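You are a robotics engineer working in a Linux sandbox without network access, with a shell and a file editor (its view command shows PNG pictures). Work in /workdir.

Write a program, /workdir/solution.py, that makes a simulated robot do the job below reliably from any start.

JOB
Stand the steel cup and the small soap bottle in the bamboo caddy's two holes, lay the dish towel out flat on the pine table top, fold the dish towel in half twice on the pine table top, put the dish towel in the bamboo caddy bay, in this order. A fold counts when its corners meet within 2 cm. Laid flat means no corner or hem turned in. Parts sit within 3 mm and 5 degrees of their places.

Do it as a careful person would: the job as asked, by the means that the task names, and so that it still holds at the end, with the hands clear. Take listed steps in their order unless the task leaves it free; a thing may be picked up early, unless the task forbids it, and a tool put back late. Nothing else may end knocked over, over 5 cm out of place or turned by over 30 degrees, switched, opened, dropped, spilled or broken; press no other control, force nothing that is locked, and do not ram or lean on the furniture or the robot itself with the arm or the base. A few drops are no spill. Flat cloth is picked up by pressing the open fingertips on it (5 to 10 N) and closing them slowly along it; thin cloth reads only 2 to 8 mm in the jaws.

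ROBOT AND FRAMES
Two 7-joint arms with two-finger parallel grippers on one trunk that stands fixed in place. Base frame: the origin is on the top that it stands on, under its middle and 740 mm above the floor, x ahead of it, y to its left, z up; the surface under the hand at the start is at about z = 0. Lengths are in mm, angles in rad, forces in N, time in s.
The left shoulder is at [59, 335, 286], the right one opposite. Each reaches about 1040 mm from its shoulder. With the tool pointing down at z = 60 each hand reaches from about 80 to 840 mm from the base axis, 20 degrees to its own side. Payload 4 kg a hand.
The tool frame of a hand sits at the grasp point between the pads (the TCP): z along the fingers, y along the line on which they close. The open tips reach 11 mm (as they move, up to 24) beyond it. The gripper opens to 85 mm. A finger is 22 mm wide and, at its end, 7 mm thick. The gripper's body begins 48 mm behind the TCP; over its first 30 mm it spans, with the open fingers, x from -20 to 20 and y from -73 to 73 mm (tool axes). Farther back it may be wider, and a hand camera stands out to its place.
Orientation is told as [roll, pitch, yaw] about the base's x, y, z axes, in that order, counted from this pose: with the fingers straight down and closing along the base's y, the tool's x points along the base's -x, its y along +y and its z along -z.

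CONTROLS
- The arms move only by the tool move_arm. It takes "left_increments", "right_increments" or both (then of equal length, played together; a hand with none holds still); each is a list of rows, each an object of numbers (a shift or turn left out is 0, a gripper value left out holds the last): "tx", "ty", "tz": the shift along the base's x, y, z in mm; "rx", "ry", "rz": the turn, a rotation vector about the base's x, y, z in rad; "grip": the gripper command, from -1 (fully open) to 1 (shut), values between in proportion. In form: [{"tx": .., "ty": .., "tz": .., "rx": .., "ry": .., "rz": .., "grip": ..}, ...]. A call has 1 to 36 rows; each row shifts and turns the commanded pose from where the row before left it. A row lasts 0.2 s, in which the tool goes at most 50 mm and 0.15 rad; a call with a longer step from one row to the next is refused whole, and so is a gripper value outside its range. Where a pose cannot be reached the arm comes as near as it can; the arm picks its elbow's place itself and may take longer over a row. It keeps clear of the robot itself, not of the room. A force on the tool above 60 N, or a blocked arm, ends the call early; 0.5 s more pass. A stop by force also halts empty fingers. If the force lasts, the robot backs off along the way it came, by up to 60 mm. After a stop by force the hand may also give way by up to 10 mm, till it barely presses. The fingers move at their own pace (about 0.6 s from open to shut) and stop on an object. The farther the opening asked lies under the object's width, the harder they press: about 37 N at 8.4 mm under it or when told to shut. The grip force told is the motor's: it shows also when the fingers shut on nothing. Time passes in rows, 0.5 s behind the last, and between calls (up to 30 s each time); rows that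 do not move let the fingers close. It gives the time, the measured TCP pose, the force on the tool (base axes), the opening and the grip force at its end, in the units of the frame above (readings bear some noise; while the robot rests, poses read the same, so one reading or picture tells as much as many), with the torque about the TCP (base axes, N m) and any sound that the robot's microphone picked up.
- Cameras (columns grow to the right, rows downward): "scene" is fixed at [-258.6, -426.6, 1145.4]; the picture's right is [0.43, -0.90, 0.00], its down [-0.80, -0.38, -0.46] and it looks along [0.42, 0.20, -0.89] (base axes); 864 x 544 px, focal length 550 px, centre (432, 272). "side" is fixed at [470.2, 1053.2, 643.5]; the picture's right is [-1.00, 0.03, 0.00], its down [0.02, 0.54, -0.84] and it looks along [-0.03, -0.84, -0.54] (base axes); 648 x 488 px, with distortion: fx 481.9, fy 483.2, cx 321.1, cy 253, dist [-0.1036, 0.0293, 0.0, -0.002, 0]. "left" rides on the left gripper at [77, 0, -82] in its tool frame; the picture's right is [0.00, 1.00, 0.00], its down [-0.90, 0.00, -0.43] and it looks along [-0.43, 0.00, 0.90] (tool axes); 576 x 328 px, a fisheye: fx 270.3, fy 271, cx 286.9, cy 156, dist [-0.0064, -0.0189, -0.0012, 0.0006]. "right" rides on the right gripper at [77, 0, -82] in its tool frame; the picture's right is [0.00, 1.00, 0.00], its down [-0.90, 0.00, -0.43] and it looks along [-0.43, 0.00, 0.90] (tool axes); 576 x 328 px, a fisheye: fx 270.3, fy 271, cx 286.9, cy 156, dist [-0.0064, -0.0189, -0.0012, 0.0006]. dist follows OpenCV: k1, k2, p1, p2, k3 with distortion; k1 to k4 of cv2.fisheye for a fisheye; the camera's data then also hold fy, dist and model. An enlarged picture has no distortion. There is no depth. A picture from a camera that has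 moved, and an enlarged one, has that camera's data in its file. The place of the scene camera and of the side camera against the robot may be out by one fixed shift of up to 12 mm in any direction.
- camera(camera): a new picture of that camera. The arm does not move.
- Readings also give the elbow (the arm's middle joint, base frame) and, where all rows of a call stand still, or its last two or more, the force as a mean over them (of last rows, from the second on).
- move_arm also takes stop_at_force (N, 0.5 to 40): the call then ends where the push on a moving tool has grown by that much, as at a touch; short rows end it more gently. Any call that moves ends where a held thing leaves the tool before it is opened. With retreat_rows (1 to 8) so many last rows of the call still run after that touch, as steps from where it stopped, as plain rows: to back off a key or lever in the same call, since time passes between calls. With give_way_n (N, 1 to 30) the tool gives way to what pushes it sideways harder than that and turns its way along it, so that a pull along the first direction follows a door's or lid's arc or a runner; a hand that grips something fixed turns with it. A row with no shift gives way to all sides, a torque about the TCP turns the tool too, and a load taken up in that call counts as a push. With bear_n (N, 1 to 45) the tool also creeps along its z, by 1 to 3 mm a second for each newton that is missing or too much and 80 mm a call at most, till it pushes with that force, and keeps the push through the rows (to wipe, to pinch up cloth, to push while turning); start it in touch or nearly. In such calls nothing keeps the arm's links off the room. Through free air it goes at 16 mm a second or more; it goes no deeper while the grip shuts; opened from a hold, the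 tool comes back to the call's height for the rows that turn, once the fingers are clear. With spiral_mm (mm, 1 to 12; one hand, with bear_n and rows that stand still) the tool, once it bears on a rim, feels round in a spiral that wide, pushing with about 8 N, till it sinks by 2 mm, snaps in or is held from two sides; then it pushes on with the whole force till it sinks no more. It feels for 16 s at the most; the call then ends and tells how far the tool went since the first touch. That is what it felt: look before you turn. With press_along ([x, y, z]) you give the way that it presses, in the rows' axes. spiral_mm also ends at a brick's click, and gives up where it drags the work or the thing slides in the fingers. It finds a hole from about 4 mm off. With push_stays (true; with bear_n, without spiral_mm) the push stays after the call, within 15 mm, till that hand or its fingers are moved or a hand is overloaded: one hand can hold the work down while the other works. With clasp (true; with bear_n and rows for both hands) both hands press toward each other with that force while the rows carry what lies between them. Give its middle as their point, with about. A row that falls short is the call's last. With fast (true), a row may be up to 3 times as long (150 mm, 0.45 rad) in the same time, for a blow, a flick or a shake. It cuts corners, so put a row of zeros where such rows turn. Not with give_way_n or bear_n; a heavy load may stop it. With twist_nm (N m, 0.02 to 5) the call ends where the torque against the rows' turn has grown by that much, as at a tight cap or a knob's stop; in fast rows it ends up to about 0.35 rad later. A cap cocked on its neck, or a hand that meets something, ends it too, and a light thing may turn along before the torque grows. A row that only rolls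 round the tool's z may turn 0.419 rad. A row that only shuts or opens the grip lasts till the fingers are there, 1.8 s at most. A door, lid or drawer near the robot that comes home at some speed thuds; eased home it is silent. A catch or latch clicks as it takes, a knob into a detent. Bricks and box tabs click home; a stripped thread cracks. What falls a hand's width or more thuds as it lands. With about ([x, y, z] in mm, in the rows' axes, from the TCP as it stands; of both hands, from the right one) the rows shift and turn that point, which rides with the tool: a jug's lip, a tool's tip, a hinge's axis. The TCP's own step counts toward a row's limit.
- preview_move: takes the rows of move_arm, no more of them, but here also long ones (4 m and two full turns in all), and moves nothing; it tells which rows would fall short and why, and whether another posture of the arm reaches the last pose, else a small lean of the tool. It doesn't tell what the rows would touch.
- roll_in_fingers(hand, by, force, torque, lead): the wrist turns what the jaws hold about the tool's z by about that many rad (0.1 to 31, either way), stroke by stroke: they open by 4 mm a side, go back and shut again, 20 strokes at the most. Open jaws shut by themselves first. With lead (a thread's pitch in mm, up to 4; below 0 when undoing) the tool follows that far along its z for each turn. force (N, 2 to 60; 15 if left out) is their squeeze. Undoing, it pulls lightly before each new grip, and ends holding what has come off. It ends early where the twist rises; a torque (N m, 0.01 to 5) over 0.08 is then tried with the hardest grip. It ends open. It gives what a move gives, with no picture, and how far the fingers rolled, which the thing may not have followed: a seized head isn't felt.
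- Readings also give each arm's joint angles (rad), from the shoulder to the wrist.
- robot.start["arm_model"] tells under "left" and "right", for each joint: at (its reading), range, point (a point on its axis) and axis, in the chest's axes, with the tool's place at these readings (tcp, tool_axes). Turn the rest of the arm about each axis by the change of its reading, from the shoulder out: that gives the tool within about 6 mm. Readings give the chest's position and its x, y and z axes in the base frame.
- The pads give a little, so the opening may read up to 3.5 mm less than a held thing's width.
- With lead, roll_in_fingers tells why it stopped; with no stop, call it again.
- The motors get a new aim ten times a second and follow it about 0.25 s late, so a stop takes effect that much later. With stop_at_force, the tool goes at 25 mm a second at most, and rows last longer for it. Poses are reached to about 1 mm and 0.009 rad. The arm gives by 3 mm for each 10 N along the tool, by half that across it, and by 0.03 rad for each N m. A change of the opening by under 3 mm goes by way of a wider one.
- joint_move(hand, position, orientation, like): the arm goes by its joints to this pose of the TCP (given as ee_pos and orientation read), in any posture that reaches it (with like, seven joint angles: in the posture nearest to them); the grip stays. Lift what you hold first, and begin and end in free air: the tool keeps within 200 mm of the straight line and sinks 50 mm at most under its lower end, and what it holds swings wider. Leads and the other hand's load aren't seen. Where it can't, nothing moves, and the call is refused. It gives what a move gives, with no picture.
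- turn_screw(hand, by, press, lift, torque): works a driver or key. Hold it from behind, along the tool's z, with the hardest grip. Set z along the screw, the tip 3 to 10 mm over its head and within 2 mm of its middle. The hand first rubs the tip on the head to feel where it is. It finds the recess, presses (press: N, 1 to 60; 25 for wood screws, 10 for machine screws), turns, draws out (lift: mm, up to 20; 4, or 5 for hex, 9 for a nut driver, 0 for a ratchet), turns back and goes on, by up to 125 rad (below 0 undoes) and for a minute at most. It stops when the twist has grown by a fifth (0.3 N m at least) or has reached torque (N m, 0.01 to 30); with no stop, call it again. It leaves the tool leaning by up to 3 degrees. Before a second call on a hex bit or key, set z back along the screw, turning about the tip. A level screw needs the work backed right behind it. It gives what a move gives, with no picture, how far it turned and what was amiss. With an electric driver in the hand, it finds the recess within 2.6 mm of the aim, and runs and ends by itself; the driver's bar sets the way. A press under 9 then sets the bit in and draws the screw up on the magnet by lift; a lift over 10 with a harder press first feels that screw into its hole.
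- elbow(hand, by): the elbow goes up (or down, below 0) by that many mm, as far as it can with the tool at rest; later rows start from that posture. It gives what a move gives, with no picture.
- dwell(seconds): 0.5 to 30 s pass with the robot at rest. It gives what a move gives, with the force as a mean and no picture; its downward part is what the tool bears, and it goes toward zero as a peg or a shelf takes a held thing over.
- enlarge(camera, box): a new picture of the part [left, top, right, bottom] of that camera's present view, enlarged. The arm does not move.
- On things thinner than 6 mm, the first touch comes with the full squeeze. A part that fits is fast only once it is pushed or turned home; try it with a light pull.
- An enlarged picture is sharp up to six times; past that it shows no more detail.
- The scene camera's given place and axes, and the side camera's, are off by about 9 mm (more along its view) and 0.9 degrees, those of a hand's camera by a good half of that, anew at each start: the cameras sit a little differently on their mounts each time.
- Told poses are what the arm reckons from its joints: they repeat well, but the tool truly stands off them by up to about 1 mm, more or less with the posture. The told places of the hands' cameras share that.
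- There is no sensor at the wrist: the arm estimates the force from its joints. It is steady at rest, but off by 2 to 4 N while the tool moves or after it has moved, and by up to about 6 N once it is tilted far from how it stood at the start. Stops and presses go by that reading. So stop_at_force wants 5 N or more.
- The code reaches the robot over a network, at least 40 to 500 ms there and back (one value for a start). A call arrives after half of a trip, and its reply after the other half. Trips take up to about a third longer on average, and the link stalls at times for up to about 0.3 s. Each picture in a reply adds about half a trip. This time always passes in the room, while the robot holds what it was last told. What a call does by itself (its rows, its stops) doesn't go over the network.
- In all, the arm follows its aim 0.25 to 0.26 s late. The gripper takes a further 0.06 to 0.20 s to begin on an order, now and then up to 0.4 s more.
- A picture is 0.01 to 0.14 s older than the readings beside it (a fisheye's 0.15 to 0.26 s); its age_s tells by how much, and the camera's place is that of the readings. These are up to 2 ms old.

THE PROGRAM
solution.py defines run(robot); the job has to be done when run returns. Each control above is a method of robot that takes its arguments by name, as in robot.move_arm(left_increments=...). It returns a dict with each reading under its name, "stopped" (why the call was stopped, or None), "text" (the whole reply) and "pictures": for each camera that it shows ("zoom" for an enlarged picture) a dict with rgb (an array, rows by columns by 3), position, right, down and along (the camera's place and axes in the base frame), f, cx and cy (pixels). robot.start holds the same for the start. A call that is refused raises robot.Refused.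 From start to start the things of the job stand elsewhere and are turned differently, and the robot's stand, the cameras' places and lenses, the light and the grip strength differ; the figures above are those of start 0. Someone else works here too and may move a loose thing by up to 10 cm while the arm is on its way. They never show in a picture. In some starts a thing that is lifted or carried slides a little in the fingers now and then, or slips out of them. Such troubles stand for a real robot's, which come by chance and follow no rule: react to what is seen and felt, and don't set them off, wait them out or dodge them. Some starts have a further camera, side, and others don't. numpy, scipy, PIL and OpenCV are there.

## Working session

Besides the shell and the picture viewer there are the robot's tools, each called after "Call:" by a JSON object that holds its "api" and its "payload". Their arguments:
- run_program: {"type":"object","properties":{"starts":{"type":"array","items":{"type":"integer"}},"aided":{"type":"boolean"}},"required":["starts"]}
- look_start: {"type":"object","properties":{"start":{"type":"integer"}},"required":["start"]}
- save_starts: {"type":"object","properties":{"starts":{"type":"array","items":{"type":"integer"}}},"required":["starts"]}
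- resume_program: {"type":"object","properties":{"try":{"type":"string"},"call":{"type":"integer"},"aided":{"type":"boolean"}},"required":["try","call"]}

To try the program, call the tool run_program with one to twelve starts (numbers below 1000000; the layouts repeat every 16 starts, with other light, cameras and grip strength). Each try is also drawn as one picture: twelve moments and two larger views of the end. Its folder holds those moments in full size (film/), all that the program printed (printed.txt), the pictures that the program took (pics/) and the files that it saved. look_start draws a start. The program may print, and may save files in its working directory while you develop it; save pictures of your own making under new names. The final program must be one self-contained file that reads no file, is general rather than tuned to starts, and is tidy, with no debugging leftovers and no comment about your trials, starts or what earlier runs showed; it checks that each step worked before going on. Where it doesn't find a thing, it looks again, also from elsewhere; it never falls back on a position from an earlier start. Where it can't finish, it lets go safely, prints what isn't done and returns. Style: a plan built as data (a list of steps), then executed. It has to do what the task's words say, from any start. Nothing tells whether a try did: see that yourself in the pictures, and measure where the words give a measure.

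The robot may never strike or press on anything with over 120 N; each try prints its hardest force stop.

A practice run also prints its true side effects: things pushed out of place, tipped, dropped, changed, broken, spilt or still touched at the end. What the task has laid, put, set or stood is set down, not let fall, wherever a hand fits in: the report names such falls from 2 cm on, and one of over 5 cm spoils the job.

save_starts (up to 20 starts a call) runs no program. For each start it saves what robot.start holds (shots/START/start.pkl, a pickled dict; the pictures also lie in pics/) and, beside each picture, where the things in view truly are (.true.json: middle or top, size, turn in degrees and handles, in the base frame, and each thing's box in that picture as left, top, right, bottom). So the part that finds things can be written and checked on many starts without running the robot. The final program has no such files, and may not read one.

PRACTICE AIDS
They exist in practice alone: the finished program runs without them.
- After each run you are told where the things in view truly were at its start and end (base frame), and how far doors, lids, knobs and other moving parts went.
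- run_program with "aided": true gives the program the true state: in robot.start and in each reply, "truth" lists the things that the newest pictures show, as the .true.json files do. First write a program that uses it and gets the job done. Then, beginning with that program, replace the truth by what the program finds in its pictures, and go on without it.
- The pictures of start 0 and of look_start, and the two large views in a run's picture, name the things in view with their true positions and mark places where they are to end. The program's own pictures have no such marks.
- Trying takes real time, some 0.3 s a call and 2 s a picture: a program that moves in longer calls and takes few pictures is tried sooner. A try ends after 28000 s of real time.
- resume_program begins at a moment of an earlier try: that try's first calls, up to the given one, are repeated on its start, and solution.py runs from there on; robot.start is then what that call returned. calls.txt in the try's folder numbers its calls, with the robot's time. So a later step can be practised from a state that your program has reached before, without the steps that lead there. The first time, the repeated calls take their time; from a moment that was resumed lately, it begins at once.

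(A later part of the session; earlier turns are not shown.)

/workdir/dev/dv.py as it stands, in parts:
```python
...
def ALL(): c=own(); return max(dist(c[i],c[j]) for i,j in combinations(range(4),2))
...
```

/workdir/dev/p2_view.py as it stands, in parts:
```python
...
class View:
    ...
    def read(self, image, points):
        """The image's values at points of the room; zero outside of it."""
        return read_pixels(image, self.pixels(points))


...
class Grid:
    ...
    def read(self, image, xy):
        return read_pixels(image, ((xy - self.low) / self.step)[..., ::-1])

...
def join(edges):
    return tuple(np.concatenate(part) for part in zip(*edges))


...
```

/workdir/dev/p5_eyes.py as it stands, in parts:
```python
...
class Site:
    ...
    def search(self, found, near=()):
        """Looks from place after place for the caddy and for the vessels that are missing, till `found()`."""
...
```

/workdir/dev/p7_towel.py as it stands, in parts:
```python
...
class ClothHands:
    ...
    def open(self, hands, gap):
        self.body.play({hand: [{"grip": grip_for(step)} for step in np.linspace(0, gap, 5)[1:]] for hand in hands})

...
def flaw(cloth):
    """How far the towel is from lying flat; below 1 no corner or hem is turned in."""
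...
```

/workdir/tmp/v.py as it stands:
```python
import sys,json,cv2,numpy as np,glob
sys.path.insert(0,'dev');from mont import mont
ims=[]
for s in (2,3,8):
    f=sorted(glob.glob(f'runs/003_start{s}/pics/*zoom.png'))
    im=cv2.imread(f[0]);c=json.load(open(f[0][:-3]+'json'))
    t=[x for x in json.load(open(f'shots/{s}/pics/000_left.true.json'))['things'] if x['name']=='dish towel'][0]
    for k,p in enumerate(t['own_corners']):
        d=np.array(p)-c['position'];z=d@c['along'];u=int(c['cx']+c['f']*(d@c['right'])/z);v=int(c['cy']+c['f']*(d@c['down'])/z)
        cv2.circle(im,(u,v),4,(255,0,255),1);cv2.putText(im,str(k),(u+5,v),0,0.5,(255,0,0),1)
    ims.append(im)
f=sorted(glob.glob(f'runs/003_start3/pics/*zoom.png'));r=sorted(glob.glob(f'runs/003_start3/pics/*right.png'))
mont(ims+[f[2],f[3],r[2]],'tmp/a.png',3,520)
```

Call:
{"api": "run_program", "payload": {"starts": [290,291,292,293,294,295,296,297,298,299,300,302], "aided": true}}

```text
start 290: the program ran to its end; ended at 801 s after 357 calls; force stops 0; side effects: none; picture: runs/047_start290/film.png
truly, at the start (base frame, mm): steel brush cup middle [405.0, -625.0, 43.0], turned -160.0 degrees; small soap bottle middle [73.0, -646.0, 59.0], turned 32.0 degrees; dish towel middle [489.0, 345.0, 28.0], its own corners [[371.0, 369.0, 2.0], [468.0, 346.0, 1.0], [609.0, 317.0, 2.0], [500.0, 234.0, 1.0]], 20% lying open; pine table top top [348.0, -125.0, 0.0], turned -90.0 degrees; bamboo caddy bay top [444.0, -445.0, 6.0], turned -90.0 degrees; bamboo caddy middle [408.0, -445.0, 20.0], turned -90.0 degrees
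truly, at the end (base frame, mm): steel brush cup middle [280.0, -394.0, 49.0], turned -99.0 degrees; small soap bottle middle [280.0, -490.0, 65.0], turned 2.0 degrees; dish towel middle [526.0, 5.0, 3.0], its own corners [[456.0, -205.0, 6.0], [456.0, -198.0, 1.0], [464.0, 216.0, 3.0], [456.0, 210.0, 13.0]], 50% lying open; pine table top top [348.0, -125.0, 0.0], turned -90.0 degrees; bamboo caddy bay top [445.0, -445.0, 6.0], turned -90.0 degrees; bamboo caddy middle [408.0, -445.0, 20.0], turned -90.0 degrees

start 291: the program ran to its end; ended at 965 s after 433 calls; force stops 0; side effects: none; picture: runs/047_start291/film.png
truly, at the start (base frame, mm): steel brush cup middle [450.0, -506.0, 43.0], turned 35.0 degrees; small soap bottle middle [264.0, -549.0, 59.0], turned -79.0 degrees; dish towel middle [429.0, 356.0, 21.0], its own corners [[301.0, 362.0, 6.0], [411.0, 359.0, 1.0], [559.0, 358.0, 4.0], [456.0, 241.0, 1.0]], 23% lying open; pine table top top [348.0, -25.0, 0.0], turned -90.0 degrees; bamboo caddy bay top [444.0, -345.0, 6.0], turned -90.0 degrees; bamboo caddy middle [408.0, -345.0, 20.0], turned -90.0 degrees
truly, at the end (base frame, mm): steel brush cup middle [284.0, -298.0, 49.0], turned 20.0 degrees; small soap bottle middle [285.0, -393.0, 65.0], turned -80.0 degrees; dish towel middle [531.0, 11.0, 3.0], its own corners [[488.0, -203.0, 1.0], [471.0, -187.0, 23.0], [454.0, 220.0, 4.0], [457.0, 212.0, 3.0]], 51% lying open; pine table top top [348.0, -25.0, 0.0], turned -90.0 degrees; bamboo caddy bay top [449.0, -347.0, 6.0], turned -90.0 degrees; bamboo caddy middle [412.0, -347.0, 20.0], turned -90.0 degrees

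start 292: the program ran to its end; ended at 984 s after 395 calls; force stops 0; side effects: none; picture: runs/047_start292/film.png
truly, at the start (base frame, mm): steel brush cup middle [207.0, -421.0, 43.0], turned 118.0 degrees; small soap bottle middle [376.0, -436.0, 59.0], turned 106.0 degrees; dish towel middle [361.0, 504.0, 26.0], its own corners [[234.0, 499.0, 4.0], [341.0, 495.0, 1.0], [491.0, 505.0, 13.0], [338.0, 408.0, 1.0]], 24% lying open; pine table top top [298.0, 75.0, 0.0], turned -90.0 degrees; bamboo caddy bay top [394.0, -245.0, 6.0], turned -90.0 degrees; bamboo caddy middle [358.0, -245.0, 20.0], turned -90.0 degrees
truly, at the end (base frame, mm): steel brush cup middle [230.0, -194.0, 49.0], turned 118.0 degrees; small soap bottle middle [229.0, -289.0, 65.0], turned 16.0 degrees; dish towel middle [380.0, 109.0, 10.0], its own corners [[315.0, -91.0, 23.0], [395.0, 30.0, 2.0], [296.0, 339.0, 12.0], [504.0, 177.0, 1.0]], 39% lying open; pine table top top [298.0, 75.0, 0.0], turned -90.0 degrees; bamboo caddy bay top [395.0, -245.0, 6.0], turned -90.0 degrees; bamboo caddy middle [358.0, -245.0, 20.0], turned -90.0 degrees

start 293: the program ran to its end; ended at 172 s after 102 calls; force stops 0; side effects: none; picture: runs/047_start293/film.png
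truly, at the start (base frame, mm): steel brush cup middle [511.0, -624.0, 43.0], turned -83.0 degrees; small soap bottle middle [326.0, -639.0, 59.0], turned 171.0 degrees; dish towel middle [491.0, 305.0, 20.0], its own corners [[368.0, 355.0, 2.0], [486.0, 304.0, 1.0], [605.0, 238.0, 3.0], [468.0, 216.0, 1.0]], 22% lying open; pine table top top [348.0, -125.0, 0.0], turned -90.0 degrees; bamboo caddy bay top [444.0, -445.0, 6.0], turned -90.0 degrees; bamboo caddy middle [408.0, -445.0, 20.0], turned -90.0 degrees
truly, at the end (base frame, mm): steel brush cup middle [361.0, -601.0, 27.0], turned -116.0 degrees; small soap bottle middle [326.0, -639.0, 59.0], turned 171.0 degrees; dish towel middle [491.0, 305.0, 20.0], its own corners [[368.0, 355.0, 2.0], [486.0, 304.0, 1.0], [605.0, 238.0, 3.0], [468.0, 216.0, 1.0]], 22% lying open; pine table top top [348.0, -125.0, 0.0], turned -90.0 degrees; bamboo caddy bay top [444.0, -445.0, 6.0], turned -90.0 degrees; bamboo caddy middle [408.0, -445.0, 20.0], turned -90.0 degrees
['stand the cup in its hole', 'stand the bottle in its hole', 'lay the towel out flat', 'fold the towel in half', 'fold the towel in half again', 'put the towel in the bay']

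start 294: the program ran to its end; ended at 1008 s after 425 calls; force stops 0; side effects: none; picture: runs/047_start294/film.png
truly, at the start (base frame, mm): steel brush cup middle [312.0, -553.0, 43.0], turned 96.0 degrees; small soap bottle middle [421.0, -520.0, 59.0], turned 16.0 degrees; dish towel middle [428.0, 367.0, 25.0], its own corners [[299.0, 347.0, 6.0], [418.0, 357.0, 1.0], [559.0, 350.0, 2.0], [409.0, 278.0, 1.0]], 23% lying open; pine table top top [348.0, -25.0, 0.0], turned -90.0 degrees; bamboo caddy bay top [444.0, -345.0, 6.0], turned -90.0 degrees; bamboo caddy middle [408.0, -345.0, 20.0], turned -90.0 degrees
truly, at the end (base frame, mm): steel brush cup middle [281.0, -296.0, 49.0], turned 96.0 degrees; small soap bottle middle [281.0, -390.0, 65.0], turned -29.0 degrees; dish towel middle [484.0, 34.0, 1.0], its own corners [[346.0, -181.0, 1.0], [641.0, -161.0, 5.0], [613.0, 245.0, 12.0], [333.0, 227.0, 17.0]], 99% lying open; pine table top top [348.0, -25.0, 0.0], turned -90.0 degrees; bamboo caddy bay top [445.0, -345.0, 6.0], turned -90.0 degrees; bamboo caddy middle [408.0, -345.0, 20.0], turned -90.0 degrees

start 295: the program ran to its end; ended at 981 s after 359 calls; force stops 0; side effects: none; picture: runs/047_start295/film.png
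truly, at the start (base frame, mm): steel brush cup middle [27.0, -491.0, 43.0], turned 131.0 degrees; small soap bottle middle [339.0, -553.0, 59.0], turned -56.0 degrees; dish towel middle [340.0, 351.0, 18.0], its own corners [[250.0, 429.0, 4.0], [339.0, 354.0, 1.0], [435.0, 242.0, 2.0], [289.0, 250.0, 1.0]], 22% lying open; pine table top top [248.0, -25.0, 0.0], turned -90.0 degrees; bamboo caddy bay top [344.0, -345.0, 6.0], turned -90.0 degrees; bamboo caddy middle [308.0, -345.0, 20.0], turned -90.0 degrees
truly, at the end (base frame, mm): steel brush cup middle [179.0, -295.0, 49.0], turned 15.0 degrees; small soap bottle middle [180.0, -390.0, 65.0], turned -177.0 degrees; dish towel middle [421.0, 212.0, 3.0], its own corners [[191.0, 303.0, 3.0], [435.0, 457.0, 1.0], [639.0, 98.0, 1.0], [449.0, 13.0, 2.0]], 86% lying open; pine table top top [248.0, -25.0, 0.0], turned -90.0 degrees; bamboo caddy bay top [344.0, -345.0, 6.0], turned -90.0 degrees; bamboo caddy middle [308.0, -345.0, 20.0], turned -90.0 degrees

start 296: the program ran to its end; ended at 1010 s after 482 calls; force stops 0; side effects: none; picture: runs/047_start296/film.png
truly, at the start (base frame, mm): steel brush cup middle [456.0, -514.0, 43.0], turned 96.0 degrees; small soap bottle middle [241.0, -541.0, 59.0], turned -60.0 degrees; dish towel middle [453.0, 336.0, 19.0], its own corners [[319.0, 374.0, 3.0], [437.0, 335.0, 2.0], [588.0, 300.0, 2.0], [407.0, 240.0, 2.0]], 26% lying open; pine table top top [348.0, -25.0, 0.0], turned -90.0 degrees; bamboo caddy bay top [444.0, -345.0, 6.0], turned -90.0 degrees; bamboo caddy middle [408.0, -345.0, 20.0], turned -90.0 degrees
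truly, at the end (base frame, mm): steel brush cup middle [280.0, -298.0, 49.0], turned 55.0 degrees; small soap bottle middle [280.0, -392.0, 65.0], turned -60.0 degrees; dish towel middle [450.0, 47.0, 4.0], its own corners [[315.0, 96.0, 1.0], [556.0, 207.0, 15.0], [611.0, -135.0, 1.0], [318.0, -144.0, 1.0]], 79% lying open; pine table top top [348.0, -25.0, 0.0], turned -90.0 degrees; bamboo caddy bay top [444.0, -346.0, 6.0], turned -90.0 degrees; bamboo caddy middle [408.0, -346.0, 20.0], turned -90.0 degrees

start 297: the program ran to its end; ended at 884 s after 403 calls; force stops 0; side effects: none; picture: runs/047_start297/film.png
truly, at the start (base frame, mm): steel brush cup middle [116.0, -709.0, 43.0], turned 132.0 degrees; small soap bottle middle [87.0, -630.0, 59.0], turned -88.0 degrees; dish towel middle [354.0, 263.0, 22.0], its own corners [[267.0, 357.0, 4.0], [348.0, 280.0, 1.0], [461.0, 167.0, 1.0], [325.0, 212.0, 1.0]], 22% lying open; pine table top top [298.0, -175.0, 0.0], turned -90.0 degrees; bamboo caddy bay top [394.0, -495.0, 6.0], turned -90.0 degrees; bamboo caddy middle [358.0, -495.0, 20.0], turned -90.0 degrees
truly, at the end (base frame, mm): steel brush cup middle [231.0, -445.0, 49.0], turned 147.0 degrees; small soap bottle middle [230.0, -539.0, 65.0], turned -87.0 degrees; dish towel middle [525.0, -1.0, 3.0], its own corners [[452.0, 207.0, 8.0], [451.0, 202.0, 12.0], [465.0, -211.0, 1.0], [488.0, -206.0, 3.0]], 53% lying open; pine table top top [298.0, -175.0, 0.0], turned -90.0 degrees; bamboo caddy bay top [395.0, -495.0, 6.0], turned -90.0 degrees; bamboo caddy middle [358.0, -495.0, 20.0], turned -90.0 degrees

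start 298: the program ran to its end; ended at 1016 s after 415 calls; force stops 0; side effects: none; picture: runs/047_start298/film.png
truly, at the start (base frame, mm): steel brush cup middle [411.0, -551.0, 43.0], turned -179.0 degrees; small soap bottle middle [249.0, -564.0, 59.0], turned -72.0 degrees; dish towel middle [500.0, 409.0, 20.0], its own corners [[367.0, 424.0, 4.0], [493.0, 410.0, 2.0], [641.0, 384.0, 4.0], [450.0, 324.0, 2.0]], 26% lying open; pine table top top [348.0, -25.0, 0.0], turned -90.0 degrees; bamboo caddy bay top [444.0, -345.0, 6.0], turned -90.0 degrees; bamboo caddy middle [408.0, -345.0, 20.0], turned -90.0 degrees
truly, at the end (base frame, mm): steel brush cup middle [281.0, -295.0, 49.0], turned 166.0 degrees; small soap bottle middle [281.0, -390.0, 65.0], turned -72.0 degrees; dish towel middle [372.0, 60.0, 3.0], its own corners [[333.0, -175.0, 4.0], [547.0, -82.0, 10.0], [383.0, 296.0, 1.0], [383.0, 212.0, 2.0]], 66% lying open; pine table top top [348.0, -25.0, 0.0], turned -90.0 degrees; bamboo caddy bay top [445.0, -345.0, 6.0], turned -90.0 degrees; bamboo caddy middle [408.0, -345.0, 20.0], turned -90.0 degrees

start 299: the program ran to its end; ended at 105 s after 11 calls; force stops 0; side effects: none; picture: runs/047_start299/film.png
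truly, at the start (base frame, mm): steel brush cup middle [53.0, -721.0, 43.0], turned 136.0 degrees; small soap bottle middle [68.0, -603.0, 59.0], turned -151.0 degrees; dish towel middle [374.0, 259.0, 18.0], its own corners [[271.0, 342.0, 3.0], [371.0, 271.0, 2.0], [511.0, 176.0, 1.0], [317.0, 121.0, 1.0]], 29% lying open; pine table top top [298.0, -175.0, 0.0], turned -90.0 degrees; bamboo caddy bay top [394.0, -495.0, 6.0], turned -90.0 degrees; bamboo caddy middle [358.0, -495.0, 20.0], turned -90.0 degrees
truly, at the end (base frame, mm): steel brush cup middle [53.0, -721.0, 43.0], turned 136.0 degrees; small soap bottle middle [68.0, -603.0, 59.0], turned -151.0 degrees; dish towel middle [374.0, 259.0, 18.0], its own corners [[271.0, 342.0, 3.0], [371.0, 271.0, 2.0], [511.0, 176.0, 1.0], [317.0, 121.0, 1.0]], 29% lying open; pine table top top [298.0, -175.0, 0.0], turned -90.0 degrees; bamboo caddy bay top [394.0, -495.0, 6.0], turned -90.0 degrees; bamboo caddy middle [358.0, -495.0, 20.0], turned -90.0 degrees
['find the caddy, the cup and the bottle', 'stand the cup in its hole', 'stand the bottle in its hole', 'lay the towel out flat', 'fold the towel in half', 'fold the towel in half again', 'put the towel in the bay']

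start 300: the program ran to its end; ended at 974 s after 438 calls; force stops 0; side effects: none; picture: runs/047_start300/film.png
truly, at the start (base frame, mm): steel brush cup middle [400.0, -443.0, 43.0], turned -71.0 degrees; small soap bottle middle [196.0, -406.0, 59.0], turned 54.0 degrees; dish towel middle [541.0, 448.0, 26.0], its own corners [[407.0, 469.0, 5.0], [528.0, 453.0, 1.0], [681.0, 418.0, 2.0], [549.0, 363.0, 1.0]], 21% lying open; pine table top top [348.0, 75.0, 0.0], turned -90.0 degrees; bamboo caddy bay top [444.0, -245.0, 6.0], turned -90.0 degrees; bamboo caddy middle [408.0, -245.0, 20.0], turned -90.0 degrees
truly, at the end (base frame, mm): steel brush cup middle [280.0, -196.0, 49.0], turned -130.0 degrees; small soap bottle middle [279.0, -291.0, 65.0], turned 54.0 degrees; dish towel middle [403.0, 132.0, 6.0], its own corners [[337.0, -108.0, 1.0], [531.0, 27.0, 18.0], [333.0, 362.0, 9.0], [530.0, 240.0, 22.0]], 54% lying open; pine table top top [348.0, 75.0, 0.0], turned -90.0 degrees; bamboo caddy bay top [445.0, -245.0, 6.0], turned -90.0 degrees; bamboo caddy middle [408.0, -245.0, 20.0], turned -90.0 degrees

start 302: the program ran to its end; ended at 264 s after 153 calls; force stops 0; side effects: none; picture: runs/047_start302/film.png
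truly, at the start (base frame, mm): steel brush cup middle [190.0, -455.0, 43.0], turned -100.0 degrees; small soap bottle middle [418.0, -464.0, 59.0], turned -103.0 degrees; dish towel middle [415.0, 440.0, 26.0], its own corners [[283.0, 442.0, 3.0], [406.0, 467.0, 1.0], [548.0, 437.0, 4.0], [418.0, 376.0, 4.0]], 20% lying open; pine table top top [348.0, 25.0, 0.0], turned -90.0 degrees; bamboo caddy bay top [444.0, -295.0, 6.0], turned -90.0 degrees; bamboo caddy middle [408.0, -295.0, 20.0], turned -90.0 degrees
truly, at the end (base frame, mm): steel brush cup middle [152.0, -312.0, 28.0], turned 176.0 degrees; small soap bottle middle [418.0, -464.0, 59.0], turned -103.0 degrees; dish towel middle [415.0, 440.0, 26.0], its own corners [[283.0, 442.0, 3.0], [406.0, 467.0, 1.0], [548.0, 437.0, 4.0], [418.0, 376.0, 4.0]], 20% lying open; pine table top top [348.0, 25.0, 0.0], turned -90.0 degrees; bamboo caddy bay top [445.0, -295.0, 6.0], turned -90.0 degrees; bamboo caddy middle [408.0, -295.0, 20.0], turned -90.0 degrees
['stand the cup in its hole', 'stand the bottle in its hole', 'lay the towel out flat', 'fold the towel in half', 'fold the towel in half again', 'put the towel in the bay']
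```

```bash
cd /workdir; for d in runs/047_start*; do echo "${d#*start}: $(grep -c . $d/notes.txt) $(grep -E '^(STEP|TROUBLE)' $d/notes.txt | sed -E 's/STEP (find|stand the|lay|fold the towel in half again|fold the towel in half|put)[^0-9]*/\1 /; s/fold the towel in half again/F2/; s/fold the towel in half/F1/; s/stand the/V/; s/TROUBLE /!/' | cut -c1-44 | tr '\n' ';')"; done
```

```text
290: 101 find 0;V 34;V 69;lay 99;F1 287;F2 332;put 363;lay 444;F1 595;lay 646;F1 758;lay 801;
291: 106 find 0;V 32;V 57;lay 103;F1 290;F2 337;put 376;lay 448;F1 911;
292: 92 find 0;V 34;V 76;lay 138;F1 352;F2 418;put 469;lay 551;
293: 13 find 0;V 20;!the steel cup has moved;V 38;!stopped in row 4 (right hand): the held thi;V 68;!not found: steel cup;V 98;!not found: steel cup;V 123;!not found: steel cup;V 147;!not found: steel cup;
294: 106 find 0;V 37;V 66;lay 97;F1 316;F2 367;put 405;lay 487;!the arms have no room to lift the towel;
295: 61 find 0;V 54;V 110;lay 158;!the arms have no room to lift the towel;!the arms have no room to lift the towel;!the arms have no room to lift the towel;!joint_move was refused: it found no way the;
296: 148 find 0;V 23;!stopped in row 11 (right hand): the held th;V 43;V 68;lay 92;F1 278;F2 325;!the fingertips met no table;F2 341;!the fingertips met no table;F2 352;!the fingertips met no table;F2 364;!the fingertips met no table;F2 375;!the fingertips met no table;F2 386;!the fingertips met no table;F2 398;!the fingertips met no table;F2 409;!the fingertips met no table;F2 420;!the fingertips met no table;F2 431;!the fingertips met no table;F2 442;lay 471;
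297: 90 find 0;V 25;V 60;lay 89;!the arms have no room to lift the towel;!the arms have no room to lift the towel;!the arms have no room to lift the towel;F1 820;lay 883;
298: 111 find 0;V 28;V 59;lay 86;F1 219;F2 278;put 315;!the right arm would touch something near [ ;!the arms have no room to go on;put 363;lay 446;F1 623;lay 679;!the towel is not in the fingers;
299: 6 find 0;!not found: steel cup, soap bottle, caddy;find 0;!not found: steel cup, soap bottle, caddy;find 0;!not found: steel cup, soap bottle;
300: 117 find 0;V 25;!the steel cup has moved;V 31;V 74;lay 105;F1 213;lay 267;F1 380;F2 432;put 466;lay 525;
302: 13 find 0;V 18;!stopped in row 7 (right hand): the held thi;V 35;!not found: steel cup;V 77;!not found: steel cup;V 123;!not found: steel cup;V 168;!not found: steel cup;V 215;!not found: steel cup;
```

```bash
cd /workdir; python - <<'E'
import re,glob
for d in sorted(glob.glob('runs/047_start*')):
    out=[]
    for l in open(d+'/notes.txt').read().splitlines():
        m=re.match(r'(== )?(\w+) #(\d+) @(\d+) (\d+) ((?:-?\d+ -?\d+ -?\d+\|?){4}) o ([\d.]+) top (\d+) P (\d+) (\d+) ALL (\d+) ?(.*)',l)
        if m and m[2]=='spread':
            f=re.search(r'flaw([\d.]+)',l); out.append(f"#{m[3]}:{m[7]}"+(f"f{f[1]}" if f else ''))
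        elif m and m[2] in('strip','packet','stow','rim','top','in'): out.append(f"\n    [{m[2]}#{m[3]} P{m[9]},{m[10]} ALL{m[11]} {m[12][6:]}]" if m[1] else f'{m[2]}{m[11]}')
        elif l.startswith('pull'): out.append('pull')
        elif l.startswith('fetch'): out.append('FETCH')
        elif l.startswith('lay'): out.append('L'+str(l.count("'")//2)+('t' if l.endswith('52') else ''))
        elif l.startswith('TROUB'): out.append('!'+l[8:30])
        elif l[0]=='{': out.append('\n  '+l.replace("'",''))
    if out and d[-3:] not in('293','299','302'): print(d[-3:],re.sub(r'(\n    \[strip#\d+ [^\]]*\] !the fingertips met no  ?)+',' (no table xN) ',' '.join(out)))
E
```

```text
290 
  {into: C, bear2: 7, over2: 7} #12:0.2 pull #14:0.67 L0 #17:0.92f3.1 L2 #21:0.99f0.9 
    [strip#25 P20,7 ALL418 box[424. 153.] mis0.31] 
    [packet#31 P10,8 ALL20 box[208. 159.] mis1.37] rim39 top37 in36 
    [stow#38 P16,8 ALL36 box[217. 168.]] 
    [packet#38 P16,8 ALL36 box[217. 168.] mis3.28] 
    [strip#38 P16,8 ALL36 box[217. 168.] misinf] 
  {into: B, bear2: 11, over2: 10} #38:0.25 FETCH #40:0.42 L0 #43:0.96f3.8 L2 #47:0.99f0.6 
    [strip#51 P34,10 ALL423 box[425. 162.] mis1.42] 
  {into: C, bear2: 7, over2: 7} #51:0.52 L0 #54:0.96f2.2 L2 #58:1.0f0.3 
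    [strip#62 P9,14 ALL421 box[424. 154.] mis2.07]
291 
  {into: C, bear2: 11, over2: 7} #12:0.23 pull #15:0.71 L0 #19:0.92f2.1 L2 #23:1.0f1.2 
    [strip#27 P11,7 ALL419 box[426. 155.] mis0.62] 
    [packet#33 P8,18 ALL18 box[214. 156.] mis2.32] rim16 top17 in17 
    [stow#40 P3,17 ALL17 box[201. 166.]] 
    [packet#40 P3,17 ALL17 box[201. 166.] mis2.79] 
    [strip#40 P3,17 ALL17 box[201. 166.] misinf] 
  {into: A, bear2: 7, over2: 7} #40:0.23 FETCH #42:0.4 L0 #45:0.54 L0 #48:0.57 pull #50:0.68 L0 #54:0.88f4.0 L2 #58:0.91f3.1 L2 #63:0.82f12.0 L2 #67:0.98f2.4
292 
  {into: C, bear2: 11, over2: 10} #13:0.24 pull #15:0.75 L0 #18:0.95f3.1 L2 #23:0.99f0.6 
    [strip#27 P14,8 ALL415 box[425. 154.] mis0.44] 
    [packet#33 P11,24 ALL59 box[230. 160.] mis3.31] rim45 top41 in41 
    [stow#40 P6,8 ALL41 box[216. 164.]] 
    [packet#40 P6,8 ALL41 box[216. 164.] mis2.88] 
    [strip#40 P6,8 ALL41 box[216. 164.] misinf] 
  {into: A, bear2: 7, over2: 10} #40:0.24 FETCH #42:0.37 L0 #45:0.51 L2 #50:0.53 pull #53:0.55 L2 #57:0.52 pull #59:0.45 L2
294 
  {into: B, bear2: 7, over2: 7} #12:0.23 pull #14:0.68 L0 #19:0.89f5.2 L2 #23:1.0f0.8 
    [strip#27 P18,7 ALL418 box[422. 155.] mis0.62] 
    [packet#33 P4,11 ALL21 box[216. 156.] mis1.28] rim33 top32 in33 
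    [stow#40 P5,33 ALL33 box[215. 165.]] 
    [packet#40 P5,33 ALL33 box[215. 165.] mis3.20] 
    [strip#40 P5,33 ALL33 box[215. 165.] misinf] 
  {into: C, bear2: 7, over2: 7} #40:0.23 FETCH #42:0.35 L0 #45:0.86f4.6 L2 #50:0.82f7.6 L2 #54:0.8f7.7 pull #56:0.72 L0 !the arms have no room  #59:0.71 L0 #62:0.77 L1 #66:0.65 L2
295 
  {into: A, bear2: 7, over2: 7} #11:0.22 pull #13:0.56 L0 #16:0.96f5.0 L2 !the arms have no room  #19:0.97f2.5 L0 #22:0.96f3.3 L2 !the arms have no room  #25:0.97f3.7 L0 #28:0.92f4.2 L2 !the arms have no room  #31:0.97f3.4 L0 #35:0.82f9.2 !joint_move was refused #37:0.82f9.8 pull
296 !stopped in row 11 (rig 
  {into: C, bear2: 7, over2: 7} #15:0.26 pull #17:0.54 L0 #20:0.86f5.4 L2 #24:1.0f0.9 
    [strip#28 P17,7 ALL417 box[425. 154.] mis0.47] !the fingertips met no  
    [strip#30 P17,7 ALL417 box[426. 154.] mis0.48] !the fingertips met no  
    [strip#32 P17,7 ALL417 box[424. 154.] mis0.50] !the fingertips met no  
    [strip#34 P17,7 ALL417 box[425. 156.] mis0.64] !the fingertips met no  
    [strip#36 P17,7 ALL417 box[426. 153.] mis0.31] !the fingertips met no  
    [strip#38 P17,6 ALL417 box[426. 153.] mis0.31] !the fingertips met no  
    [strip#40 P17,7 ALL417 box[426. 153.] mis0.31] !the fingertips met no  
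    [strip#42 P17,6 ALL417 box[424. 153.] mis0.31] !the fingertips met no  
    [strip#44 P17,6 ALL418 box[427. 154.] mis0.45] !the fingertips met no  
    [strip#46 P17,6 ALL418 box[428. 154.] mis0.50] !the fingertips met no  
    [strip#48 P17,7 ALL418 box[428. 154.] mis0.48] 
    [packet#54 P11,178 ALL182 box[244. 171.] misinf] 
    [strip#54 P11,178 ALL182 box[244. 171.] misinf] 
  {into: B, bear2: 7, over2: 10} #54:0.28 pull #56:0.28 pull #58:0.28 pull #60:0.27 pull #62:0.27 pull #64:0.3 pull #66:0.29 pull #68:0.29 pull #70:0.3 pull #72:0.32 L0 #75:0.58 L2 #79:0.74 L0 #82:0.76 L2
297 
  {into: C, bear2: 11, over2: 10} #11:0.22 pull #13:0.49 L2 #18:0.51 pull #20:0.5 L2 !the arms have no room  #23:0.51 L2 !the arms have no room  #26:0.52 L2 !the arms have no room  #29:0.51 L1 #33:0.66 L0 #36:0.76 L0 #39:0.73 L2 #43:0.87f3.7 L2 #47:1.0f2.1 L2 #51:1.0f0.7 
    [strip#55 P6,24 ALL418 box[424. 152.] mis2.07]
298 
  {into: B, bear2: 7, over2: 10} #11:0.26 pull #13:0.76 L2 #17:0.99f0.7 
    [strip#21 P13,5 ALL420 box[418. 152.] mis0.23] 
    [packet#27 P9,10 ALL18 box[212. 158.] mis1.19] !the right arm would to !the arms have no room  
    [packet#31 P10,12 ALL20 box[207. 158.] mis1.29] rim23 top31 in29 
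    [stow#38 P19,12 ALL29 box[180. 171.]] 
    [packet#38 P19,12 ALL29 box[180. 171.] misinf] 
    [strip#38 P19,12 ALL29 box[180. 171.] misinf] 
  {into: B, bear2: 7, over2: 10} #38:0.2 FETCH #40:0.42 L0 #43:0.89f4.1 L2 #47:0.98f1.5 
    [strip#51 P39,9 ALL414 box[416. 149.] mis1.63] 
  {into: C, bear2: 11, over2: 7} #51:0.48 !the towel is not in th #54:0.45 pull #56:0.45 L0t #59:0.4 pull #62:0.5 L0t #65:0.59 L2
300 !the steel cup has move 
  {into: B, bear2: 7, over2: 7} #14:0.21 pull #17:0.71 L0 #21:0.94f1.2 
    [strip#25 P56,59 ALL430 box[424. 171.] mis2.56] 
  {into: B, bear2: 7, over2: 10} #25:0.57 L0t #29:0.87f4.4 L2 #34:0.99f1.2 
    [strip#38 P23,16 ALL409 box[422. 153.] mis0.31] 
    [packet#44 P6,21 ALL22 box[220. 153.] mis1.85] rim27 top35 in34 
    [stow#51 P8,34 ALL34 box[213. 168.]] 
    [packet#51 P8,34 ALL34 box[213. 168.] mis3.60] 
    [strip#51 P8,34 ALL34 box[213. 168.] misinf] 
  {into: B, bear2: 7, over2: 7} #51:0.23 FETCH #53:0.4 L0 #56:0.51 L0 #59:0.51 pull #61:0.48 L0 #64:0.5 pull #66:0.5 L0 #69:0.53 pull #72:0.55 L2
```

```bash
cd /workdir; cat > tmp/sg.py <<'E'
import re,glob,sys,numpy as np
# signed layer offsets through the stow: layers sorted by z at the packet stage
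for r in sys.argv[1:]:
  for d in sorted(glob.glob(f'/workdir/runs/{r}_start*')):
    try: L=open(d+'/notes.txt').read().splitlines()
    except Exception: continue
    ev=[]; flat=None
    for l in L:
        m=re.match(r'(== )?(\w+) #(\d+) @(\d+) (\d+) ((?:-?\d+ -?\d+ -?\d+\|?){4}) o ([\d.]+) top (\d+) P (\d+) (\d+) ALL (\d+) ?(.*)',l)
        if l.startswith('scooped') and ev: ev.append(('g',l.split()[1],0,0))
        if not m: continue
        c=np.array([p.split() for p in m[6].split('|')],int)
        if m[2]=='spread':
            o=np.argsort(c[:,0]); nr,fr=o[:2],o[2:]; nl,nr_=nr[np.argsort(-c[nr,1])]; fl,fr_=fr[np.argsort(-c[fr,1])]; order=[fl,nl,nr_,fr_]; ev=[]; continue
        if m[2] in('packet','fold2','nudged'): ev=[(m[2],c,m[11],m[3])]
        elif ev and m[2] in('under','rim','in','stow'): ev.append((m[2],c,m[11],m[3]))
        if m[2]=='stow' and ev and any(e[0]=='g' for e in ev):
            if int(ev[0][2])<45:
                print(d[14:].replace('_start','.'),end=' ')
                for t,c,a,k in ev:
                    if t=='g': print('g'+c,end=' '); continue
                    if t=='in': continue
                    c=c[order]; print(f"{t[:3]}{a:>3}",' '.join(f"{v[0]:3d},{v[1]:3d}" for v in c[1:]-c[0]),end=' | ')
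                print()
            ev=[]
E
python tmp/sg.py 03[0-9] 04[0-3] 047; grep -l "def scoop" runs/0[34]*/solution.py | cut -c6-8 | uniq | tr '\n' ' '
```

```text
038.144 nud 27   7,  2   1,-10   2, -6 | und 26   7,  1   0,-10   1, -7 | g11.2 rim 47   7,  1  -8,-44  -3,-26 | sto 30   5,  7 -11, -2  -4, 12 | 
038.145 nud 29  15, -3  16,-18   6,  3 | und 29  15, -3  16,-18   6,  4 | g2.3 rim 27  15, -1  13,-22   5, -2 | sto 35  26, -9  11,-18   5,  0 | 
038.148 nud 44  19, 11  26,-26  22,  5 | und 42  19, 11  25,-23  22,  5 | g2.4 rim 41  20,  5  17,-31  13,  1 | sto 24  14,  0   2,-13  10, -7 | 
038.153 nud 27  12,  6   3,-10  20,  2 | und 27  12,  6   3,-10  20,  2 | g3.6 rim 76  13,  2 -39,-54  12, -6 | sto 76  10,  0 -42,-24  20, -5 | 
038.155 nud 20   3,  2  11, -4  14,  3 | und 20   2,  1  11, -4  14,  2 | g3.2 rim 19   5,  7   9,-11  12, -5 | sto 19   9, -8   9, -8  13, -1 | 
039.160 fol 41 -15,-11 -15, 14  -9, 29 | und 41 -14,-11 -13, 17 -10, 30 | g2.1 rim 39 -18, -2 -16, 15   2, 32 | sto 56 -12,  0 -29, -2  11, 36 | 
039.162 fol 29  -3,  7 -11,  0   9, 19 | und 29  -3,  7 -11,  0   9, 19 | g2.2 rim 39  -3,  7 -18,-11   7, 16 | sto 47  -3,  1 -30, -8   3, -4 | 
039.166 fol 28 -16, -2 -25,-12  -4, -3 | und 27 -16, -1 -25,-11  -4, -2 | g1.9 rim 30 -16,  0 -25,-16  -5, -6 | sto 32 -18,  1 -28,  6  -5,  1 | 
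039.169 fol 12   1, -2   0, -4  11,  1 | und 12   1, -2   0, -4  11,  1 | g5.2 rim 13   1, -2   0, -8  11, -1 | sto 68   8,  1   1,-63  12, -1 | 
039.172 fol 28 -13,  8 -21, -4 -27,  5 | und 28 -13,  8 -21, -4 -27,  5 | g3.3 rim 40 -12,  8 -18,-31 -20,-21 | sto 26 -13,  2 -19,-10 -19, -4 | 
041.195 fol 25   5, -9   3, -4   1,-16 | und 19  -3,  1   2, -1 -15, -3 | g2.9 rim240   2,-14 117,-209  97,-211 | sto272   3,-14 166,-216 150,-220 | 
041.200 fol 23   2,  4  10,  0  19, 13 | und 24   5,  0   0,-11  14,-19 | g2.4 rim274   3,  3 115,-209 129,-240 | sto263   2,  3 139,-192 150,-214 | 
041.201 fol 38  15,  7  -4,-14  -7,  1 | und 35   5,-15 -12,  6   1, 10 | g3.2 rim 30   3,-15  -8, 11   0, 12 | sto 18  -3, -2  -7,  8   2,  7 | 
042.212 fol 41  10,-40   2,-28   1,-34 | und 40  10,-39   2,-28  -2,-33 | g3.1 rim 39  10,-24   4,-11  -1,-38 | sto 42  12,-19   5, -2   4,-41 | 
042.213 fol 44  21,-32   9,-18   3,-37 | und 54  21,-31   9,-18   1,-44 | g4.2 rim 36  16,-21   7, -3  -2,-35 | sto 38  16,-19   6,  1   0,-36 | 
042.216 fol 32  14,-13   5, -2 -16,-12 | und 33  14,-14   5, -3 -15,-17 | g4.5 rim 25  11,-12   4,  2  -7,-19 | sto 36   7,-10  -1, 11  -5,-22 | 
047.290 pac 20  -6, -3 -15, -5 -13,-12 | und 20  -6, -3 -15, -5 -13,-12 | g7.2 rim 39  -2, -6 -16,-28 -14,-35 | sto 36   1, -7  -6,-31  -4,-35 | 
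047.291 pac 18  -7, -4  -6,  5  -6,-11 | und 18  -7, -4  -6,  5  -6,-11 | g2.8 rim 16  -7, -5  -4,  3  -4,-12 | sto 17  -2,  0   5,  6   7,-10 | 
047.294 pac 21  -3, -2  -5, 19   1, 16 | und 22  -3, -3  -5, 19   2, 16 | g1.9 rim 33  -3, -3   0, 16  -1,-14 | sto 33   2,  0  14, 24  15, -9 | 
047.298 pac 20  -8, -5 -16,  4 -17, -8 | und 20  -7, -5 -16,  4 -17, -8 | g4.8 rim 23  -9, -8 -16,  1 -19,-11 | sto 29  -8,-17 -17,-10 -19,-21 | 
047.300 pac 22  -3, -4  -2, 16  -3, -4 | und 23  -3, -4  -2, 17  -4, -3 | g1.9 rim 27  -4, -4  -2, 14  -5,-13 | sto 34   1, -2   3, 11   0,-22 | 
031 032 033 034 035 036 037 038 039 040 041 042 045 046 047 
```

```bash
cd /workdir; python tmp/ov.py 6 320 150 047.290:31,38 047.291:33,40 047.294:33,40 047.298:31,38 047.300:44,51 047.292:33,40
```

```text
12
```

View /workdir/tmp/a.png

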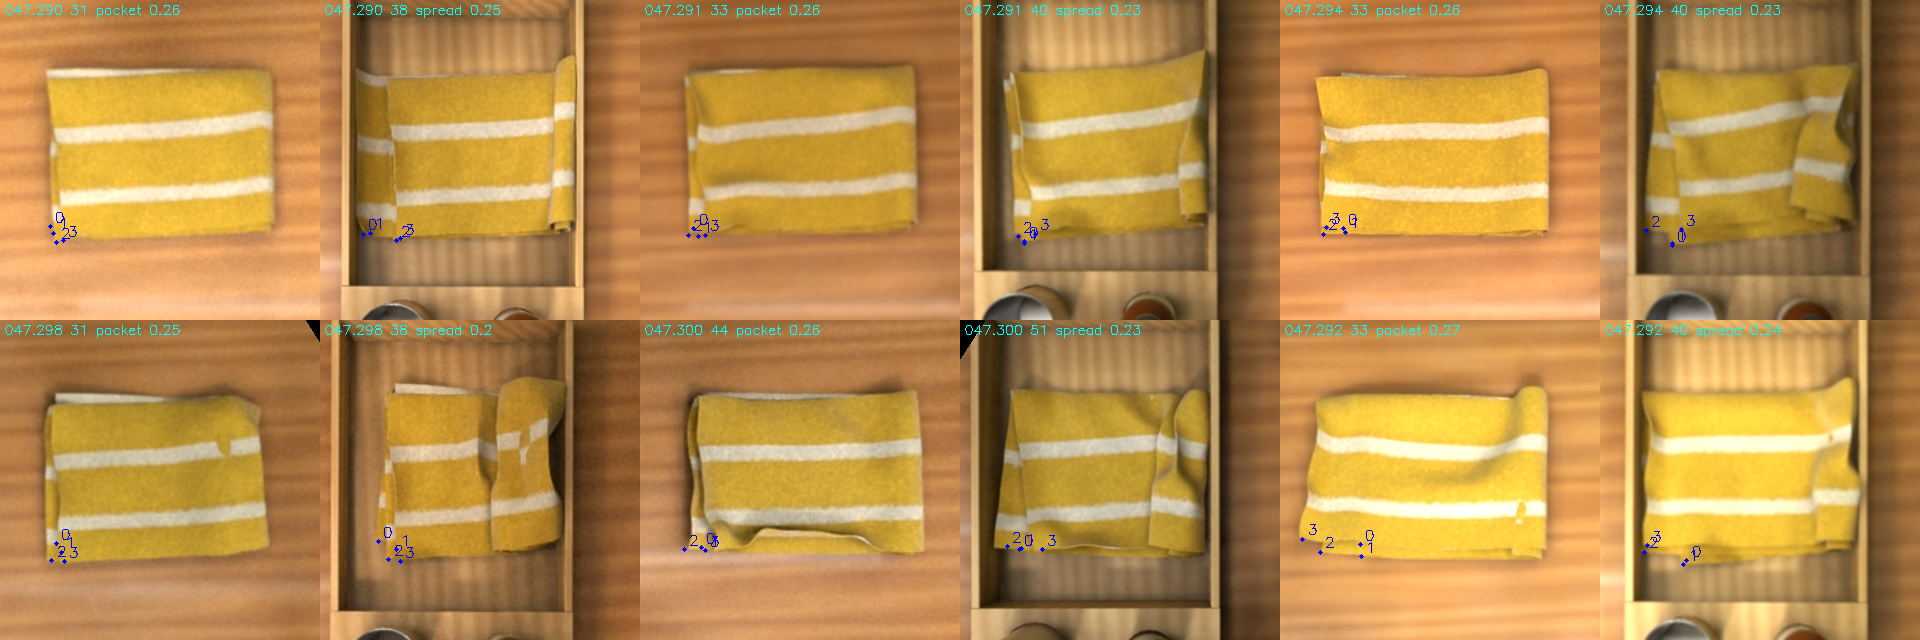

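```bash
cd /workdir; for v in 5 6 7; do echo "=== v$v"; sed -n '/putting the towel in the bay/,$p' dev/p8_v$v.py | grep -v "^\s*$" | grep -E '"""|^[A-Z_, ]+ =|def |Bite|bite|edge_at|pinches' | cut -c1-170; done; for r in 043 044 045; do echo $r; grep -h -E "^(== )?(fold2|grip3|hang3|stow|turned|rim)" runs/${r}_start*/notes.txt | sed -E 's/#.*ALL//' | cut -c1-14 | tr '\n' ' ' | sed 's/== fold2/\n/g'; echo; done; ls runs/044_start*/ -d | head -3
```

```text
=== v5
TWIST_GAP = 80.0
INTO_BAY = ((190, 56), (90, 62), (20, 56), (-32, 16))
    """Turns the folded towel to lie like the bay, takes it by its folded side and draws it over the caddy's rim."""
    def __init__(self, hands):
    def turn_round(self):
        """Turns the folded towel on the table, under the open fingertips, so that its folded side faces the caddy."""
        def ways():
    def drawing(self, pinch, tilt, lean):
        """Poses that take the pinched side over the rim and lay it down in the bay."""
        R = tipped(tipped(pinch.turned(back), back, tilt), AHEAD, lean)
    def stow(self):
                                 for pinch in pinches(hand, cloth.edge_at(middle, -inward), inward, V["bite3"], SQUARE[:3])))
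=== v6
PACKET_LENGTH, PACKET_HANG = TOWEL_LENGTH / 2 + 6, 235.0
    """Lifts the folded towel by its open end, which keeps the corners together, and lays it down along the bay."""
    def __init__(self, folder):
    def hanging(self, pinch, aside, tilts, lean):
        """Poses that lift the pinched end, bring it over the bay and draw it down toward the bay's far end."""
        caddy, held = self.site.caddy, PACKET_LENGTH - pinch.bite.depth
    def stow(self):
                                 for pinch in pinches(hand, cloth.edge_at(middle + off, -inward), inward, V["bite3"], SQUARE[:3])))
=== v7
SCOOP_SLOPE, SCOOP_GAP, SCOOP_DEPTH, ANCHOR_INSET = 0.6, 40.0, 26.0, 90.0
INTO_BAY = ((170, 130, 235, 1), (170, 0, 235, 1), (165, 0, 205, 1), (110, 0, 190, 1), (35, 0, 135, 1), (-35, 0, 72, 0.5), (-82, 0, 20, 0))
def sloping(xy, z, heading, inward, slope, gap=0.0):
    """The pose that has the fingers sloping down in a direction, and the lower one's tip over a point."""
    R = tipped(grip_frame(heading), inward, np.pi / 2 - slope)
    """Takes the folded towel by its last fold and draws it over the caddy's far rim, so that its layers trail together."""
    def __init__(self, hands):
    def scooping(self, fold, inward, heading):
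    def drawing(self, fold, inward, heading, tilt, lean):
        """Poses that lift the held fold till the towel hangs, and draw it into the bay."""
    def anchor(self, hand, place, inward):
        """Holds the towel down with the shut fingers."""
        def ways():
                R = tipped(grip_frame(heading), -inward, tilt)
    def scoop(self, hand, fold, inward, heading):
        """Slides the lower finger under the fold and closes the upper one on it."""
    def stow(self):
        fold, inward = cloth.edge_at(middle, outward), -outward
043

  30 A == turned  26  grip3  35  rim  42  == stow  43 A0 
  40 A == turned  41  grip3  49  rim  78  == stow  80 A0 
  16 A == turned  16  grip3  11  rim  21  == stow  62 A0 
  21 A == turned  20  grip3  24  rim  30  == stow  45 A0 
  74 A 
  38 A == turned  38  grip3  37  rim  37  == stow  38 A0 
  28 A == turned  27  grip3  31  rim  31  == stow  37 A0 
  21 A == turned  18  grip3  30  rim  37  == stow  37 A0 
  18 A == turned  18  grip3  18  rim  17  == stow  17 A0 
  18 A == turned  17  grip3  19  rim  17  == stow  15 A0 
  28 A == turned  26  grip3  23  rim  277  == stow  266 A 
  21 A == turned  21  grip3  38  rim  45  == stow  54 A0 
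044

  24 A grip3  54  rim  228  == stow  144 A 
  58 A grip3  57  rim  56  == stow  62 A0 
  33 A grip3  51  rim  74  == stow  37 A0 
  31 A grip3  49  rim  58  == stow  25 A0 
  12 A grip3  67  rim  226  == stow  177 A 
  42 A grip3  54  rim  228  == stow  186 A 
  40 A grip3  52  rim  218  == stow  194 A 
  186  
  29 A grip3  40  rim  46  == stow  53 A0 
045

  13 A grip3  13  == stow  38 A0 
  204  
  15 A grip3  19  == stow  41 A0 
  31 A grip3  31  == stow  188 A 
  54 A grip3  55  == stow  177 A 
  13 A grip3  13  == stow  50 A0 
  20 A grip3  25  == stow  40 A0 
  30 A grip3  31  == stow  32 A0 
  213  
  12 A grip3  10  == stow  38 A0 
  17 A grip3  16  == stow  177 A 
runs/044_start240/
runs/044_start241/
runs/044_start242/
```

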